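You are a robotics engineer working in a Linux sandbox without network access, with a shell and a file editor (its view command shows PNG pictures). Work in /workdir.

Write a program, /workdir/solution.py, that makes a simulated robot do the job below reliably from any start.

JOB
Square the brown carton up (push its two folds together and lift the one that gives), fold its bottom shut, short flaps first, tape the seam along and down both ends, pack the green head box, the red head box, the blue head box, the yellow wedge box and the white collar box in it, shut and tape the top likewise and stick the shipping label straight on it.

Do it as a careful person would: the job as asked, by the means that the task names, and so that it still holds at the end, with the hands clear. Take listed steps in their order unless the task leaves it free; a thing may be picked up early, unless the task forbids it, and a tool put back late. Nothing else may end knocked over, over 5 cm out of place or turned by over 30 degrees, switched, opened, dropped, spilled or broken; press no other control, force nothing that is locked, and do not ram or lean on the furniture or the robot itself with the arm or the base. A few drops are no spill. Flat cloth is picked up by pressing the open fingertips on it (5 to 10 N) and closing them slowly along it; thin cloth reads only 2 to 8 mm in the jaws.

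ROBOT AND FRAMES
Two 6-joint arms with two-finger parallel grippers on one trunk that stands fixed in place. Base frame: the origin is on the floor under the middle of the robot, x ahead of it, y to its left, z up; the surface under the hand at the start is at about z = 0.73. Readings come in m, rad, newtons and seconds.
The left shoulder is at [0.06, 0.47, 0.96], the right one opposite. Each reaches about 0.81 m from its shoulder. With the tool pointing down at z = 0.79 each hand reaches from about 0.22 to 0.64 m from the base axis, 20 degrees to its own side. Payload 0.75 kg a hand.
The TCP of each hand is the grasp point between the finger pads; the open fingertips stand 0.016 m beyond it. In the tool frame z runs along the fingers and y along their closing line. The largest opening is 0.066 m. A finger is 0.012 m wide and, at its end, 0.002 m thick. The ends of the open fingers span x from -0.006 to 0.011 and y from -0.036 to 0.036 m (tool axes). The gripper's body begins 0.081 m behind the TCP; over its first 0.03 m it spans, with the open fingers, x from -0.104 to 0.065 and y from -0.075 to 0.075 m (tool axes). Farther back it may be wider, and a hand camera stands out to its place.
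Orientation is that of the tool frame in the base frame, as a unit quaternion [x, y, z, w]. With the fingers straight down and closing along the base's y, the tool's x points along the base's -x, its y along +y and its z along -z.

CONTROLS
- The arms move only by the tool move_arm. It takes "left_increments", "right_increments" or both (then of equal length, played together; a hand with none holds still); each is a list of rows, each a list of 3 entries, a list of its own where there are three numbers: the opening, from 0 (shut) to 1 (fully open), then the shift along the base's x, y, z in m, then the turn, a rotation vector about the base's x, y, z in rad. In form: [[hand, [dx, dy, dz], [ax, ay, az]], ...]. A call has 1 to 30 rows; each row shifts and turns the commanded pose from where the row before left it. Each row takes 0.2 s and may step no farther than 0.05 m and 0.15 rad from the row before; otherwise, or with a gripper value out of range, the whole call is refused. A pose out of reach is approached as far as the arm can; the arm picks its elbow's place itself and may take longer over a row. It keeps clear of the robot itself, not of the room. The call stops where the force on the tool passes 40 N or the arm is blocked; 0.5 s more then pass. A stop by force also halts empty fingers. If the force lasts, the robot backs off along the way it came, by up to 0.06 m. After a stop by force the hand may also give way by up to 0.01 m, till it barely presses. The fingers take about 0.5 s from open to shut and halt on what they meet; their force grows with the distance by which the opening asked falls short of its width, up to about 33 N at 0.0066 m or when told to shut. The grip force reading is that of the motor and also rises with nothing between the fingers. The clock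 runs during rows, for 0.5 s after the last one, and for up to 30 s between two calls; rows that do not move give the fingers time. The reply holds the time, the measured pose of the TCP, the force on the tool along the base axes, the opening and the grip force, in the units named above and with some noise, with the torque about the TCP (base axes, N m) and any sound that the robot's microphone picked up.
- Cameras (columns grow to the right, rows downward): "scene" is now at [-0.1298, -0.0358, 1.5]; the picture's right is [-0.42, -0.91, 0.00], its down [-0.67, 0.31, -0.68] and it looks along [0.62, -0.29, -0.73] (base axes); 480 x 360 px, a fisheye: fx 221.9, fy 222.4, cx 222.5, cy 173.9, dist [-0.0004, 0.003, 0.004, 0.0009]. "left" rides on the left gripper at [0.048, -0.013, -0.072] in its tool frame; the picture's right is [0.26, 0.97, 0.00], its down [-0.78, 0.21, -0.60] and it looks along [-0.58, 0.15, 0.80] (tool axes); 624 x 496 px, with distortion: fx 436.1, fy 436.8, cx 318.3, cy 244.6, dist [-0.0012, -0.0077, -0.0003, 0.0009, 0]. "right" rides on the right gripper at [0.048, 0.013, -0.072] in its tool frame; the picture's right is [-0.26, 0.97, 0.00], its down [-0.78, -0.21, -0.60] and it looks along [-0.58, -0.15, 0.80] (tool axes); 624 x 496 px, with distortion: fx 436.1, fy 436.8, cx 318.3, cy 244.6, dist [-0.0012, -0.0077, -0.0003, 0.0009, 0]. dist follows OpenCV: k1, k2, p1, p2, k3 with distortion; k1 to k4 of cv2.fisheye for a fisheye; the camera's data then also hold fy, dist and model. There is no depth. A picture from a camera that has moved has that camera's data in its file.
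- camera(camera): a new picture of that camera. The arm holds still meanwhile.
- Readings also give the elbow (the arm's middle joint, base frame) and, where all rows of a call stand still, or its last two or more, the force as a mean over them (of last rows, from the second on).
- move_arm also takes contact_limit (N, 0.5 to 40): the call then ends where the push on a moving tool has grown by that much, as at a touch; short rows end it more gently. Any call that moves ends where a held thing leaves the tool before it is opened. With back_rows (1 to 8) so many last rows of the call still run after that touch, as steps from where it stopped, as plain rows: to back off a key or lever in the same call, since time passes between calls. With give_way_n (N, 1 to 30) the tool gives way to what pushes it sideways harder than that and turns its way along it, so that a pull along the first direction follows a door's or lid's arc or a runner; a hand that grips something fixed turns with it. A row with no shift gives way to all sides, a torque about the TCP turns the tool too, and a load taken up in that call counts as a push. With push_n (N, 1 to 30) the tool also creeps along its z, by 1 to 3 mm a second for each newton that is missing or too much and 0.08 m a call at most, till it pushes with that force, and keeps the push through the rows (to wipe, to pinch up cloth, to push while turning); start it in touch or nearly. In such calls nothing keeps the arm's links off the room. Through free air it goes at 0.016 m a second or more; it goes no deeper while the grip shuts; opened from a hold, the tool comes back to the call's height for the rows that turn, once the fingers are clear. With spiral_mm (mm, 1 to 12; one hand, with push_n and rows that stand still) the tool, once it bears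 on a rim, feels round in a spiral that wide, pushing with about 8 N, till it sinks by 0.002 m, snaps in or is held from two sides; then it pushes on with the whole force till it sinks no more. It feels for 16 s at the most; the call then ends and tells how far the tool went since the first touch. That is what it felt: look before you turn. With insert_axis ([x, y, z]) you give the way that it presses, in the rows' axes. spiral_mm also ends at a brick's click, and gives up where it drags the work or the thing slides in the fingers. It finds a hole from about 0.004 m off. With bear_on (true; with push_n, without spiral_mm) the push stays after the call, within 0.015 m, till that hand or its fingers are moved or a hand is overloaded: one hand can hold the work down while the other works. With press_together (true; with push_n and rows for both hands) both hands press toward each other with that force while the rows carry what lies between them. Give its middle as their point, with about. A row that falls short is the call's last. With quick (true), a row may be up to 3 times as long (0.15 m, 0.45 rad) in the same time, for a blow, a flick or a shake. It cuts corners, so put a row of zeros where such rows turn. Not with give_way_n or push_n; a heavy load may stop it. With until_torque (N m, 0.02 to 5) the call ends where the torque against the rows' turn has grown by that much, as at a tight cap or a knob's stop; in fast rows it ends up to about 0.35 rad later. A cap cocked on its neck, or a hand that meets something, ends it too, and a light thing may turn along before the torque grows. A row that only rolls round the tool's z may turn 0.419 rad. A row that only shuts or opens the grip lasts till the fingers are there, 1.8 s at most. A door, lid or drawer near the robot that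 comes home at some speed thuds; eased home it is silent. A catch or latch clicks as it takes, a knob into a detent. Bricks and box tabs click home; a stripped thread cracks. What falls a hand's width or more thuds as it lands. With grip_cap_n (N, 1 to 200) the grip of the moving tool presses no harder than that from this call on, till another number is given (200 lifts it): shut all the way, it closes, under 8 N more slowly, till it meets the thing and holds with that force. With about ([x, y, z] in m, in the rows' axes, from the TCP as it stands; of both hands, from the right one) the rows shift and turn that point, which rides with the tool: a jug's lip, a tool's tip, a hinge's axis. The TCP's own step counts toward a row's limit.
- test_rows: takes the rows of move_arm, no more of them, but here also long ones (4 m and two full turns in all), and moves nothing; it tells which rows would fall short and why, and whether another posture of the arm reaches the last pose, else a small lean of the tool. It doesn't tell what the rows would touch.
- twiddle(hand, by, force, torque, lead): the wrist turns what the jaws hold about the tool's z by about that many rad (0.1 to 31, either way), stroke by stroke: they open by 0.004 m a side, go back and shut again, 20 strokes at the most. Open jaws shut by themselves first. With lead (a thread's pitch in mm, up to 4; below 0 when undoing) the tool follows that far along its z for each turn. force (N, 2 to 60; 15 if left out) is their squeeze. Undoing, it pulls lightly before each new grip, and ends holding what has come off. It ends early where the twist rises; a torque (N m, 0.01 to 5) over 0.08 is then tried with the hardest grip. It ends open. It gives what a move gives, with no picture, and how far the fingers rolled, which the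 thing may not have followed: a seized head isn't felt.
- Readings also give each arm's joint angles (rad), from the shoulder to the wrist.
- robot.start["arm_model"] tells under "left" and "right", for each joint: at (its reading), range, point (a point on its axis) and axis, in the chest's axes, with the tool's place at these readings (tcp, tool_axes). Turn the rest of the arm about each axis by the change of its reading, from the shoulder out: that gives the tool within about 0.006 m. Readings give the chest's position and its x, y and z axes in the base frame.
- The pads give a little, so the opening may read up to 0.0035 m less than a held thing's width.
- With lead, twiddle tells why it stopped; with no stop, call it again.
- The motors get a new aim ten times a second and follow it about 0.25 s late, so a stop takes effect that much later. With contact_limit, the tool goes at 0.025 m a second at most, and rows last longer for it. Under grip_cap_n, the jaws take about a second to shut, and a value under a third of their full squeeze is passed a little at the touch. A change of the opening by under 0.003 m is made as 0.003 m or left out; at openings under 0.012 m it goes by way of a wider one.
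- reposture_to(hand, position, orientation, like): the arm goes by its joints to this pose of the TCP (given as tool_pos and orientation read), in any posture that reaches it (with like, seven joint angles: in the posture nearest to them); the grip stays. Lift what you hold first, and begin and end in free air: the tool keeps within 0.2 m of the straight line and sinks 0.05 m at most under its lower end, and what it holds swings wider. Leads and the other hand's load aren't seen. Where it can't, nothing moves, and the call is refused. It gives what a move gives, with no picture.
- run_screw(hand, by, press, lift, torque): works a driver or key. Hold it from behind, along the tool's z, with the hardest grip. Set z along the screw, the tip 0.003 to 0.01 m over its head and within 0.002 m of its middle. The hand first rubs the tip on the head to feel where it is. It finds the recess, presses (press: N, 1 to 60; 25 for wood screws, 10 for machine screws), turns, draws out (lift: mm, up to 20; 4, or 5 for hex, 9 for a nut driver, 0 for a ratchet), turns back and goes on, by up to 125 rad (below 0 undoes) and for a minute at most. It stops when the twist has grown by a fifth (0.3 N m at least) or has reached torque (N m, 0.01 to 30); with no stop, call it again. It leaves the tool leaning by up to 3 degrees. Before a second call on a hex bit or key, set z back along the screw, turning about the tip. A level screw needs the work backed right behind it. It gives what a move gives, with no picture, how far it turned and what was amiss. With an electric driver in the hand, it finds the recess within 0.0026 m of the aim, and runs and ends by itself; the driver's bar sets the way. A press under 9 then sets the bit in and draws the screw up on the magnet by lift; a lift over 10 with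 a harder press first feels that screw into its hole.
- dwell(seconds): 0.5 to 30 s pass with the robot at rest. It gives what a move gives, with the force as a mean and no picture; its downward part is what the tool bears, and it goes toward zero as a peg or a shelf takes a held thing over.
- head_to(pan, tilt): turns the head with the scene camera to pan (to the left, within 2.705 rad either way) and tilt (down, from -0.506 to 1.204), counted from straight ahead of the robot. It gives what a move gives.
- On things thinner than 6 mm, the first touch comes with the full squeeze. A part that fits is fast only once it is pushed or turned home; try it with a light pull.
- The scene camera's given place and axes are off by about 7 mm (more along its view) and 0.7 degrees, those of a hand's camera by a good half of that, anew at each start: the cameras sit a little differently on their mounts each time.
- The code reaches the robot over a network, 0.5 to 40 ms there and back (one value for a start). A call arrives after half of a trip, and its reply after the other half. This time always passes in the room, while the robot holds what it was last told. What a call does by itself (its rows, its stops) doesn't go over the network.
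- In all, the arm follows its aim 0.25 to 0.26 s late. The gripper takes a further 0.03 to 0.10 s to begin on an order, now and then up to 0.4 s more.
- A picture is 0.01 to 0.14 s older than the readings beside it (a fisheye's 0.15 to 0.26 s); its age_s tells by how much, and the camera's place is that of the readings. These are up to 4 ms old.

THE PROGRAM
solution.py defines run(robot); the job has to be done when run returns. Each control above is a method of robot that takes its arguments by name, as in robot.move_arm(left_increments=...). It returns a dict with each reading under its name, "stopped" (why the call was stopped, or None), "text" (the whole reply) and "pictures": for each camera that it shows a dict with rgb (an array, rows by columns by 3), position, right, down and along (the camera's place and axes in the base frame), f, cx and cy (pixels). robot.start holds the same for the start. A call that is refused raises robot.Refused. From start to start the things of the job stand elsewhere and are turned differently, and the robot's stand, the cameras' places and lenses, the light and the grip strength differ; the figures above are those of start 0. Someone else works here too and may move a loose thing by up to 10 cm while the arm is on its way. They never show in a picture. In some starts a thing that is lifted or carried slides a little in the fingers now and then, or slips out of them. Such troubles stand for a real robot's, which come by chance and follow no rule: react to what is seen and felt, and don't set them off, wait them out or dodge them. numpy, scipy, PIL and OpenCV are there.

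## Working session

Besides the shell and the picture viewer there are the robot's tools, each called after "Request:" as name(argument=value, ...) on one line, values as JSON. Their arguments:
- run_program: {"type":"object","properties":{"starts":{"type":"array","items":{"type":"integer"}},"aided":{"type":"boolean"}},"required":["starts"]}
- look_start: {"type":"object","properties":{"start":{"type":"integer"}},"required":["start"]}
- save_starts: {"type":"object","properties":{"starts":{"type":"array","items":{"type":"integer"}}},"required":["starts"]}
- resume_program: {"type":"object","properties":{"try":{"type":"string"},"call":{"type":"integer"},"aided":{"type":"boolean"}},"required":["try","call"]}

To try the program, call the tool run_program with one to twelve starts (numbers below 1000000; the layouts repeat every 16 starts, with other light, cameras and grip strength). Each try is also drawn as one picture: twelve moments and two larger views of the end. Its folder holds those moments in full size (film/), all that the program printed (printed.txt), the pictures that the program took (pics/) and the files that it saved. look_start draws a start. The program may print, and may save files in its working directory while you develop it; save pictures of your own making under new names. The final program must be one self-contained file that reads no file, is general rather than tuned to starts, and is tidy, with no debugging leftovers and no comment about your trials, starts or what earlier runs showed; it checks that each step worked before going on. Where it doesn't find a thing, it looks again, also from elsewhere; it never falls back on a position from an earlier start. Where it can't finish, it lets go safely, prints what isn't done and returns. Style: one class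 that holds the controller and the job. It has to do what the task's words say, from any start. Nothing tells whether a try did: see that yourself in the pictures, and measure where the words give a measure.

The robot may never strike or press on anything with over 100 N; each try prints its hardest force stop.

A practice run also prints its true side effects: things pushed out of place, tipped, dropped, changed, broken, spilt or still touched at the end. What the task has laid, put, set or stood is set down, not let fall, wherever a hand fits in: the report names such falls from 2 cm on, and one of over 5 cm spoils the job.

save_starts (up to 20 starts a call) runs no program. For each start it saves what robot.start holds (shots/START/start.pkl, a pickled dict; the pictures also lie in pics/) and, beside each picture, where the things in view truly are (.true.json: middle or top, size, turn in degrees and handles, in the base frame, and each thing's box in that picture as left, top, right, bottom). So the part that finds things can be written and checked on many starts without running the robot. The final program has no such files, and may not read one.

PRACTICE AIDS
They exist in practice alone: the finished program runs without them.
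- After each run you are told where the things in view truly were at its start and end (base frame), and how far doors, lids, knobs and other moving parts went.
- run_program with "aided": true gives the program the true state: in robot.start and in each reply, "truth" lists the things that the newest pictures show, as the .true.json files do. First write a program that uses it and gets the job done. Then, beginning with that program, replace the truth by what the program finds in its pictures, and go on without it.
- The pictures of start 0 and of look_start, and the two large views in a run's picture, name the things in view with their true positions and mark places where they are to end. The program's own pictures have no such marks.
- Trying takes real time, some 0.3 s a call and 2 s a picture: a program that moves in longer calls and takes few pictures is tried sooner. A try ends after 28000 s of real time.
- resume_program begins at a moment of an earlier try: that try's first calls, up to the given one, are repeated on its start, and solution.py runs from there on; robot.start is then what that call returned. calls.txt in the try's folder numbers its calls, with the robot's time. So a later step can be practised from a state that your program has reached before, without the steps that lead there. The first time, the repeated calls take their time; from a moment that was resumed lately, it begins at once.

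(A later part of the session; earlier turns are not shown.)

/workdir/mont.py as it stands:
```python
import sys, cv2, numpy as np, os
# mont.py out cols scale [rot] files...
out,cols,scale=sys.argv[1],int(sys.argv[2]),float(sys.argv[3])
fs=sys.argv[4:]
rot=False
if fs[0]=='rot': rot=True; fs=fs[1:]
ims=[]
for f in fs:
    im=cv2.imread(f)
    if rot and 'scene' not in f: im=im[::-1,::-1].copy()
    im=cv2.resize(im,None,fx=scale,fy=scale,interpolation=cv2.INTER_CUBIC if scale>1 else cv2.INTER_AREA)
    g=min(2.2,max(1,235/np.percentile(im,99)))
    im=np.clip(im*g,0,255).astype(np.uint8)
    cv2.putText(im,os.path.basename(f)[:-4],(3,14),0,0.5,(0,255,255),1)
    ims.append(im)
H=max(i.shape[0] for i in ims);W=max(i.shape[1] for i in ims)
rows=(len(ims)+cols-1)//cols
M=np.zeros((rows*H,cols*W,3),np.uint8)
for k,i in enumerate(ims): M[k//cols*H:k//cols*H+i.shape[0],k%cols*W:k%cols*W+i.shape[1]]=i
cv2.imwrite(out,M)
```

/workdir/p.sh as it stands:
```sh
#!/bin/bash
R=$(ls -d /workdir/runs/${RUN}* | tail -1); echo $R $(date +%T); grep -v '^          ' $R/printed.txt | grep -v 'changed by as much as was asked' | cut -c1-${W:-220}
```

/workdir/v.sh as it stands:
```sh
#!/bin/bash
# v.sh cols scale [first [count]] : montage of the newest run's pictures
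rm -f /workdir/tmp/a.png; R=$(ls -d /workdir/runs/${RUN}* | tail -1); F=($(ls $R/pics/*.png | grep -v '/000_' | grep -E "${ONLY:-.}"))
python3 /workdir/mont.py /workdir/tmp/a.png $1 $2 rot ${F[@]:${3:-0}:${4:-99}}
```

```bash
cd /workdir; W=190 ./p.sh | grep -v "^{"; ./v.sh 5 0.55
```

```text
/workdir/runs/052_start0 12:52:03
243 nudged L(347 90 911) e(-1 -1 8) F(2 -2 -2) w0 R(349 -230 795) e(-0 0 -4) F(2 1 0) w0 | C(339 -74 780) x(-7 100 -0) z(-0 -0 100) sh87.5 fb90 rb90
251 in L(280 -72 889) e(0 -0 0) F(0 0 3) w0 R(396 -76 884) e(-3 -0 -4) F(-3 -3 -0) w0 | C(343 -75 780) x(-9 100 -0) z(-0 0 100) sh87.5 fb90 rb90 bt-2 lb92
254 15 L(256 -72 889) e(0 1 -2) F(7 -5 -1) w0 R(424 -72 891) e(1 2 1) F(-6 1 0) w0 | C(343 -77 780) x(-17 98 0) z(-0 -0 100) sh87.5 fb90 ft-17 rb90 bt-18 lb91
257 35 L(243 -73 886) e(3 2 2) F(8 0 1) w0 R(438 -71 886) e(-1 2 1) F(-10 -2 5) w0 | C(343 -78 780) x(-18 98 -0) z(0 0 100) sh87.5 fb90 ft-31 rb90 bt-28 lb91
260 55 L(218 -77 875) e(-9 -2 1) F(3 0 5) w0 R(452 -73 871) e(0 -1 -2) F(-9 -1 5) w0 | C(342 -79 780) x(-18 98 -0) z(-0 0 100) sh87.5 fb90 ft-58 rb90 bt-58 lb91
263 75 L(211 -76 857) e(-7 -0 -2) F(0 -2 7) w0 R(461 -75 854) e(1 -3 -5) F(-7 -1 4) w0 | C(343 -80 780) x(-15 99 0) z(0 -0 100) sh87.5 fb90 ft-84 rb90 bt-79
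267 free L(259 -75 936) e(-1 -2 -15) F(0 -1 -3) w0 R(433 -81 943) e(14 -7 -8) F(-0 -1 -3) w0 | C(350 -80 780) x(-16 99 -0) z(0 0 100) sh87.5 fb90 ft-48 bb90 bt-47 lb91
== mark  call 268 t=464.0 real=82
# green head box [0.4146861018356731, 0.20209579986952408]
276 lifted L(457 140 785) e(-7 2 -17) F(-0 -0 -6) w30 R(329 -418 996) e(-1 2 -4) F(2 0 0) w0 | C(350 -80 780) x(-17 99 -0) z(0 0 100) sh87.5 fb90 ft-48 bb90 lb91
285 low L(305 -77 773) e(0 1 -2) F(-1 3 -2) w30 R(329 -418 996) e(-1 2 -4) F(1 0 0) w0 | C(349 -80 780) x(-16 99 -0) z(-0 0 100) sh87.5 fb90 rb90 bb90 bt-47 lb91
288 down L(306 -77 761) e(1 -0 -1) F(-0 -0 2) w30 R(329 -419 996) e(-1 1 -4) F(1 1 0) w0 | C(349 -80 780) x(-16 99 0) z(-0 -0 100) sh87.5 fb90 rb90 bb90 bt-47 lb90
292 out L(318 -80 920) e(-2 -5 -15) F(4 -6 -1) w38 R(329 -419 996) e(-1 1 -4) F(1 0 -0) w0 | C(349 -80 780) x(-17 99 -0) z(0 0 100) sh87.5 fb90 ft-48 bb90 bt-46 lb90
== mark  call 292 t=490.3 real=124
# red head box [0.7603351179940755, 0.49346846479291306]
298 lifted L(266 171 791) e(-3 4 -11) F(0 -1 -7) w32 R(329 -419 996) e(-1 1 -4) F(1 0 0) w0 | C(349 -80 780) x(-17 99 -0) z(0 0 100) sh87.5 fb90 ft-48 bb90 bt-46 lb90
306 low L(389 -62 774) e(0 1 -1) F(-3 6 -3) w32 R(328 -419 996) e(-2 1 -4) F(0 0 -0) w0 | C(349 -80 780) x(-17 99 -0) z(0 0 100) sh87.5 fb90 ft-48 rb90 bb90 lb90
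309 down L(390 -61 762) e(1 2 -2) F(-2 3 1) w32 R(328 -419 996) e(-2 1 -4) F(0 0 0) w0 | C(349 -80 780) x(-17 99 -0) z(0 0 100) sh87.5 fb90 ft-48 rb90 bb90 lb90
313 out L(376 -68 922) e(3 -3 -13) F(3 -6 -0) w41 R(328 -419 996) e(-2 1 -4) F(-1 1 -1) w0 | C(350 -79 780) x(-16 99 0) z(-0 -0 100) sh87.5 fb90 ft-48 bb90 bt-46 lb90
    [ 10. -47. -74.] -82.0 0
== mark  call 313 t=514.2 real=160
# blue head box [0.4144174052874656, 0.6575247596296243]
321 lifted L(434 234 796) e(-3 5 -15) F(0 -0 -8) w35 R(328 -419 996) e(-2 1 -4) F(-1 -0 -0) w0 | C(350 -79 780) x(-16 99 0) z(-0 -0 100) sh87.5 fb90 ft-48 bb90 lb90
329 low L(349 -69 779) e(1 0 -1) F(-1 4 -4) w35 R(328 -420 996) e(-2 0 -4) F(0 1 0) w0 | C(350 -79 780) x(-16 99 0) z(0 -0 100) sh87.5 fb90 ft-48 rb90 bb90 bt-46 lb90
332 down L(349 -69 764) e(0 1 -4) F(0 -2 -1) w35 R(328 -420 996) e(-2 0 -4) F(1 0 1) w0 | C(350 -79 780) x(-16 99 0) z(0 -0 100) sh87.5 fb90 ft-48 rb90 bb90 lb90
336 out L(346 -75 918) e(-2 -6 -17) F(4 -5 -0) w43 R(328 -420 996) e(-2 0 -4) F(0 0 -0) w0 | C(350 -79 780) x(-16 99 0) z(-0 -0 100) sh87.5 fb90 ft-48 rb90 bt-46 lb90
    [  8.  -0. -73.] 99.0 0
== mark  call 336 t=540.5 real=197
```

View /workdir/tmp/a.png

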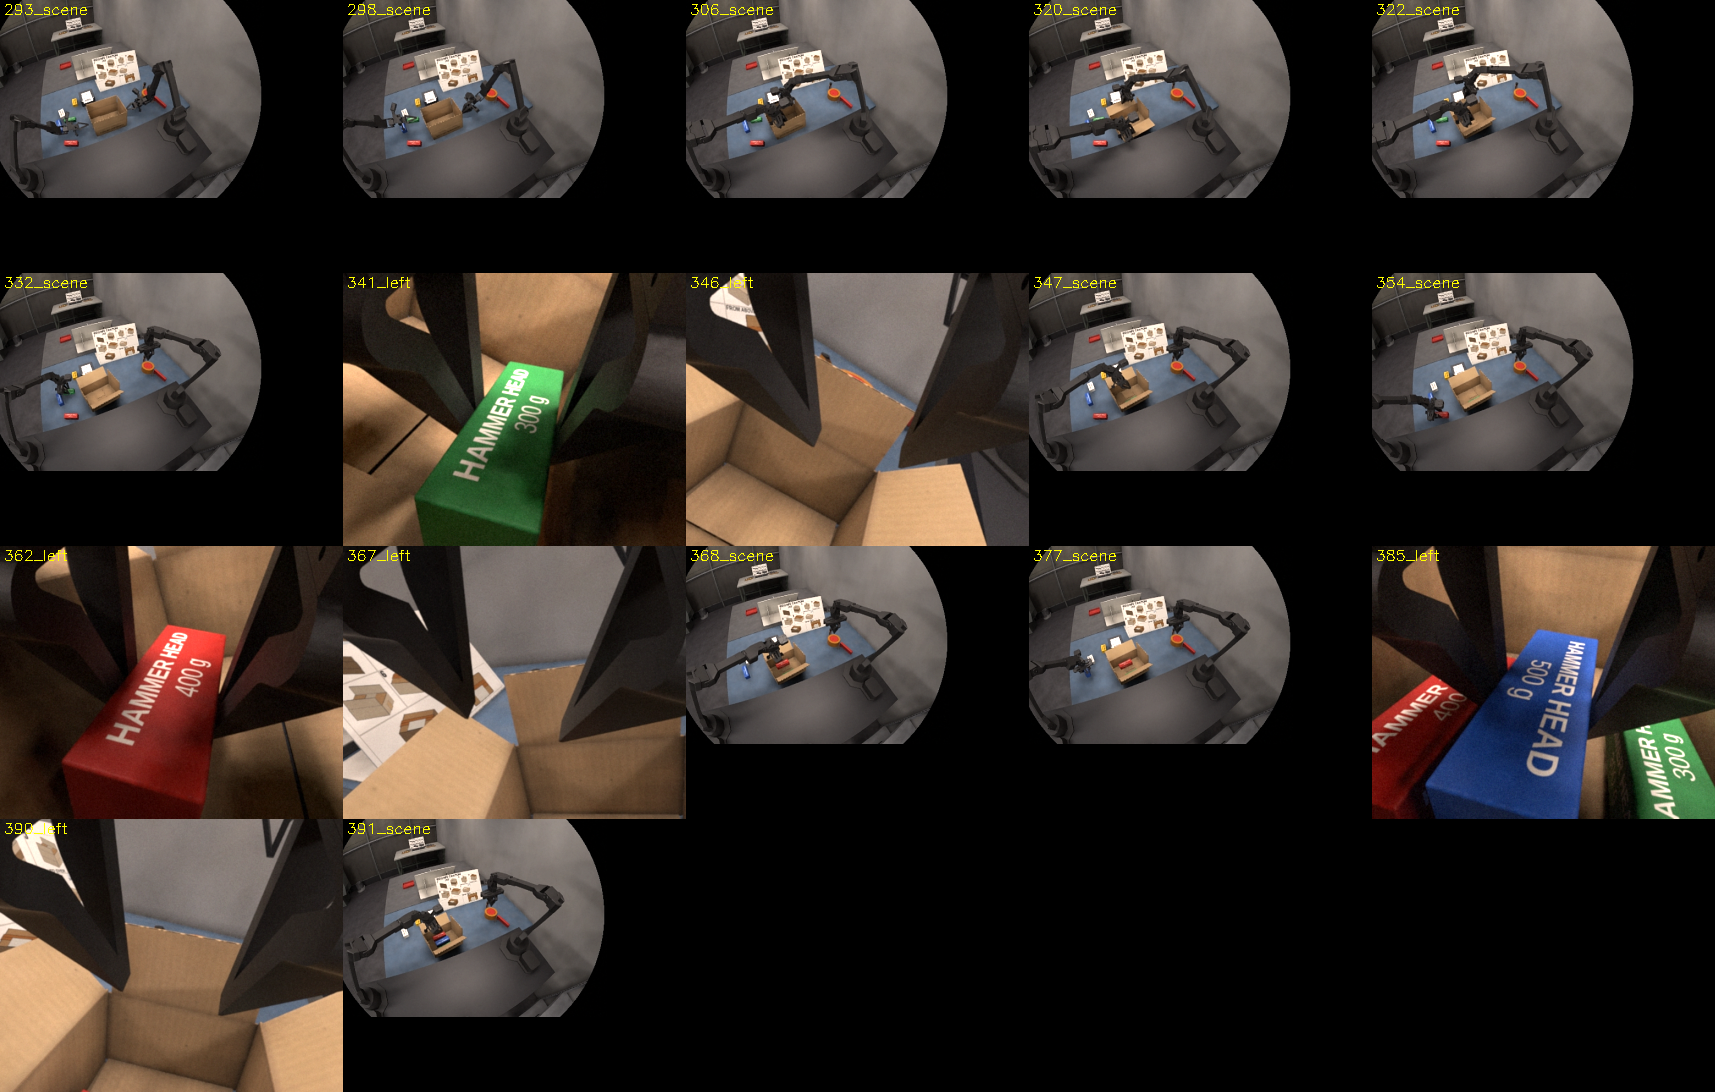

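```bash
cd /workdir; sed -n 50,100p dev/vis.py; ls tmp; cat runs/006_start0/x.py; for r in 017 020 021; do echo "--- $r"; cat runs/${r}_start0/x.py | tail -n +3; done
```

```text
    for u in (project(pic,W[ok],T)+.5)*scale-.5:
        if 0<=u[0]<im.shape[1]-1 and 0<=u[1]<im.shape[0]-1: im[int(round(u[1])),int(round(u[0]))]=col
    return im
def chroma(pic):
    f=cv2.GaussianBlur(pic['rgb'].astype(np.float32),(0,0),.7)+6
    return np.log(f[...,0]/f[...,2]),np.log(f[...,1]/np.sqrt(f[...,0]*f[...,2])),f.sum(2)/3-6
def outline(pic,T,slabs,step,blind=None):
    """samples on the silhouette: slab, local point, pixel, outward normal"""
    K,P,D=edge_samples(slabs,step); W=world(slabs,K,P); o=T[:3,3]
    u=project(pic,W,T); t=project(pic,world(slabs,K,P+D*.001),T)-u; n=t[:,::-1]*[1,-1]/(np.linalg.norm(t,axis=1)[:,None]+1e-9)
    H,Wd=pic['rgb'].shape[:2]
    m=(u[:,0]>3)&(u[:,0]<Wd-4)&(u[:,1]>3)&(u[:,1]<H-4)&((W-o)@T[:3,2]>.02)
    K,P,u,n=K[m],P[m],u[m],n[m]
    if not len(K): return K,P,u,n
    hit=[cast(o,rays(pic,u+n*s,T),slabs)[1]>=0 for s in (.3,-.3,3,-3)]
    m=(hit[0]!=hit[1])&(hit[2]==hit[0])&(hit[3]==hit[1]); n=np.where(hit[0][:,None],-n,n)
    return K[m],P[m],u[m],n[m]
def seek(prob,blind,u,n,R):
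    s=np.arange(-R-3,R+3.01,.5); X=u[:,None]+n[:,None]*s[None,:,None]
    pr=map_coordinates(prob,[X[...,1],X[...,0]],order=1,mode='nearest'); b=map_coordinates(blind,[X[...,1],X[...,0]],order=0,cval=1,mode='constant')>0
    c=np.cumsum(np.pad(pr,((0,0),(1,0))),1); cb=np.cumsum(np.pad(b,((0,0),(1,0))),1); w=6
    i=np.arange(w,len(s)-w)
    g=((c[:,i]-c[:,i-w])-(c[:,i+w+1]-c[:,i+1]))/w; g[cb[:,i+w+1]-cb[:,i-w]>0]=0
    j=(g*(1-.3*np.abs(s[i])/R)).argmax(1); r=np.arange(len(u)); ok=g[r,j]>.45
    k=i[j]; hi,lo=pr[r,k-w],pr[r,k+w]
    off=s[k-w]-.25+((c[r,k+w+1]-c[r,k-w])-lo*(2*w+1))/np.maximum(hi-lo,.2)*.5
    return off,ok
def nudge(T,x): return T@pose(x[:3],expm(x[3:6]))
def fit(views,model,x0,sigma,radii=(40,25,14,8,5,3),step=.006):
    """views: (pic, prob, blind); model(x) -> camera poses, slabs"""
    x=np.array(x0,float); sigma=np.asarray(sigma,float)
    for R in radii:
        Ts,S=model(x); obs=[]
        for (pic,prob,blind),T in zip(views,Ts):
            K,P,u,n=outline(pic,T,S,step); off,ok=seek(prob,blind,u,n,R)
            obs.append((K[ok],P[ok],(u+n*off[:,None])[ok],n[ok]))
        def res(x):
            Ts,S=model(x)
            return np.concatenate([((project(v[0],world(S,K,P),T)-u)*n).sum(1) for v,T,(K,P,u,n) in zip(views,Ts,obs)])
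        for it in range(3):
            r=res(x); Jm=np.column_stack([(res(x+np.eye(len(x))[i]*sigma[i]*1e-3)-r)/1e-3 for i in range(len(x))])
            c=max(R/3,1.); w=1/(1+(r/c)**2)**2/(c*2)**2
            A=Jm.T@(Jm*w[:,None])+np.eye(len(x)); x=x-sigma*np.linalg.solve(A,Jm.T@(w*r)+(x-x0)/sigma)
    r=res(x); return x,r,np.linalg.inv(A)*np.outer(sigma,sigma)
a.png
b.png
cal.pkl
fing.pkl
g.py
k.py
right0.png
right1.png
scene0.png
scene1.png
scene2.png
scene3.png
st.py
st2.py
st3.py
t.py
t2.py
from base import *
from harness import *
def run(robot):
    R=Rec(robot); J=Base(R); rng=np.random.default_rng(1)
    C=np.array([.355,-.215,.74])
    def ok(h,A,B,q):
        for s in np.linspace(0,1,25):
            T=blend(A,B,s); n=ik(h,T,q)
            if margin(n)<.12 or np.abs(n-q).max()>.35 or abs(n[4])<.2 or T[2,3]<.86 or T[0,3]<.24 or T[0,3]>.55 or (T[2,3]-.2*T[2,2])<.93: return None
            q=n
        return q
    for h in ('right','left'):
        o='left' if h=='right' else 'right'
        J.move(**{o:pose([.32,-SG[o]*.55,1.0],aim(0))})
        Tc=inv(J.tool(h))@cam_pose(J.look(h))
        q=J.joints(h); n=0
        for k in range(200000):
            d=unit(rng.normal(size=3)); 
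            if d[2]>-.5: continue
            p=C-d*rng.uniform(.3,.5)+rng.normal(size=3)*.03; r=unit(np.cross(rng.normal(size=3),d))
            T=pose(p,np.column_stack([r,np.cross(d,r),d]))@inv(Tc)
            if margin(ik(h,T,q))<.12 or np.linalg.norm(rotvec(T[:3,:3]@J.cmd[h][:3,:3].T))>1.3 or (h=='left' and T[1,3]<-.15): continue
            q2=ok(h,J.cmd[h],T,q)
            if q2 is None: continue
            J.move(**{h:T},speed=.22,turn=.7); q=J.joints(h); J.look(h); n+=1
            if n>=(26 if h=='right' else 16): break
        print(h,n,k)
        J.move(**{h:pose([.35,-SG[h]*.3,1.0],aim(0))})
    J.look('scene')
--- 017
def run(robot):
    R=Rec(robot); J=Base(R); cal0(J); rep=reporter(R,J)
    def wall(): return R.T()['brown carton left wall']
    fl=np.array([.355,-.03,.73]); fr=np.array([.355,-.40,.73]); u=np.array([0,1.,0])
    RL=lambda t:aim(-90,t,-90); RR=aim(90,25,90)
    J.move(left=[tip([.355,.06,.9],aim(-90,10,-45)),tip(fl+u*.012+UP*.03,RL(25))],right=[tip([.355,-.44,.88],aim(45,10,45)),tip(fr-u*.012+UP*.03,RR)],grips={'left':0,'right':0})
    J.move(left=tip(fl+u*.012+UP*.012,RL(25)),right=tip(fr-u*.012+UP*.012,RR),speed=.1); J.settle('left','right',n=2)
    z={}
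    for h in HANDS:
        J.move(**{h:sh(J.goal[h],-UP*.03)},speed=.02,contact_limit=4,keep=True); z[h]=apply(J.tool(h),[.0035,0,.017])[2]
    print(z,np.degrees(J.joints('left')),np.degrees(J.joints('right'))); fl[2]=z['left']-.002; fr[2]=z['right']+.003
    J.move(left=tip(fl+u*.005,RL(25)),right=tip(fr-u*.005,RR),speed=.03); J.settle('right',n=2,tol=.001); J.look('scene'); R.mark(J)
    X=np.array([1.,0,0]); L=lambda f,t=25:tip(fl+f/24*(-u*.018-X*.014),RL(t))
    arc=lambda a:.15*np.array([0,np.cos(np.radians(2))-np.cos(np.radians(a)),np.sin(np.radians(a))-np.sin(np.radians(2))])
    Q=lambda f,a:tip(fr+f/24*(u*.037-X*.012)+arc(a)-UP*.00008*a,RR)
    J.move(left=L(24),right=Q(24,2),speed=.03,keep=True); rep(wall()['now'])
    for f,a in ((24,5),(24,9),(22,14),(19,22),(15,32),(12,45)):
        J.move(left=L(f),right=Q(f,a),speed=.03,keep=True); rep(a)
    R.mark(J)
    J.move(left=L(10,48),right=Q(10,47),speed=.05,turn=.3,keep=True); rep()
    for a in (60,75,90,100):
        J.move(left=L(7,48),right=[Q(7,a-7),Q(7,a)] if 0 else Q(7,a),speed=.05,keep=True); rep(a)
    J.look('scene'); R.mark(J)
    J.move(right=sh(J.goal['right'],-u*.08),speed=.04); rep('free'); R.dwell(seconds=5); rep(); R.dwell(seconds=20); rep(); J.look('scene'); R.mark(J)
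--- 020
def run(robot):
    R=Rec(robot); J=Base(R); restore(J,'017',27); rep=reporter(R,J); Y=np.array([0,1.,0])
    L0=J.tool('left')
    J.move(left=sh(L0,Y*.005),right=sh(J.goal['right'],-Y*.06),speed=.06); J.look('scene'); rep('free')
    C,s0,_=true_carton(R); x=C[0,3]; yf=C[1,3]+np.cos(np.radians(s0))*.075
    d=lambda a:np.array([0,-np.cos(np.radians(a)),np.sin(np.radians(a))])
    A=np.array([x,yf+.11,.7335]); B=A-Y*.22
    Q=lambda a,p,dz,t=18:tip(B+d(a)*.15+UP*(.0035+dz)+Y*(.066+p),aim(90,t,90),(.0035,.033,.017))
    print(apply(Q(s0,0,0),[0,-.033,.017]),apply(Q(s0,0,0),[0,.033,.017]))
    J.move(right=[sh(J.goal['right'],UP*.03),Q(s0,-.02,.05),Q(s0,-.015,.006)],grips={'right':1}); J.settle('right'); rep('ready'); R.mark(J)
    J.move(left=sh(L0,-Y*.004-UP*.002),right=Q(s0,.012,.006),speed=.05,keep=True); rep()
    for a in (55,70,85,95):
        J.move(right=Q(a,.012,.003),speed=.05,keep=True); rep(a)
    J.move(right=Q(95,.006,-.004),speed=.03,keep=True); rep('pin')
    J.move(left=[sh(L0,Y*.05+UP*.01),sh(L0,Y*.2+UP*.15)]); rep('left gone'); J.look('scene'); R.mark(J)
    J.move(right=Q(100,.004,-.004,3),speed=.05,turn=.3,keep=True); rep()
    for top in (125,140,155):
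        J.move(right=[Q(a,.002,-.004,3) for a in range(105,top+1,5)] if top==125 else [Q(a,0,-.004,3) for a in range(int(s1)+2,top+1,2)],speed=.05,keep=True); J.look('scene'); rep(top); R.mark(J)
        J.move(right=[Q(a,0,-.002,3) for a in range(top,95,-5)]+[Q(95,0,.03,3)],speed=.05,keep=True); J.look('scene'); rep('free'); R.mark(J)
        C,s1,_=true_carton(R); B=np.array([C[0,3],C[1,3]+np.cos(np.radians(s1))*.075-.11,.7335])
        if s1<85: break
        J.move(right=[Q(s1,0,.02,3),Q(s1,0,-.004,3)],speed=.05,keep=True)
--- 021
    R=Rec(robot); J=Job(R); restore(J,'020',42); rep=Job.rep=staticmethod(reporter(R,J)); J.see()
    d=lambda a:np.array([0,-np.cos(np.radians(a)),np.sin(np.radians(a))])
    T0=J.goal['right']; s0=J.shear; Q=lambda a:sh(T0,.15*(d(a)-d(s0)))
    J.move(right=[Q(a) for a in (135,140,146)],speed=.05,keep=True,wait=1); rep('max')
    J.move(right=[sh(Q(a),UP*.002) for a in range(140,88,-5)]+[sh(Q(90),UP*.04)],speed=.06,keep=True); J.see(); rep('free'); R.mark(J)
    J.tumble((.34,-.04,0),vis.carton()); J.see(); rep(); R.mark(J)
    W=J.rim()
    def at(h,a,r,tilt):
        g=-SG[h]; f=np.radians(a); p=np.array([g*(.11-r*np.sin(f)+.005*np.cos(f)),0,-.004+r*np.cos(f)+.005*np.sin(f)])
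        return W@tip(p,aim(180 if g>0 else 0,tilt,-90 if g>0 else 90))
    J.move(**{h:[sh(J.goal[h],UP*.05),sh(at(h,0,.05,35),W[:3,0]*.03*-SG[h])] for h in HANDS},grips={h:0 for h in HANDS}); J.settle(*HANDS); rep(); print([np.degrees(J.joints(h)).round() for h in HANDS]); R.mark(J)
    for top in (60,90,120):
        J.move(**{h:[at(h,a,.045,max(5,35-a*.3)) for a in range(0 if top==60 else top-70,top+1,10)] for h in HANDS},speed=.06,keep=True,wait=1); J.look('scene'); rep(top)
        J.move(**{h:[at(h,a,.045,max(5,35-a*.3)) for a in range(top,top-81,-10)] for h in HANDS},speed=.08,keep=True,wait=2); J.look('scene'); rep('free'); R.mark(J)
```

```bash
cd /workdir; python3 mont.py tmp/a.png 4 0.8 rot $(for n in 0 1 2 3 4 5 6 7 8 9 10 11 12 13 14 15; do echo shots/$n/pics/000_scene.png; done)
```

```text
(no output)
```

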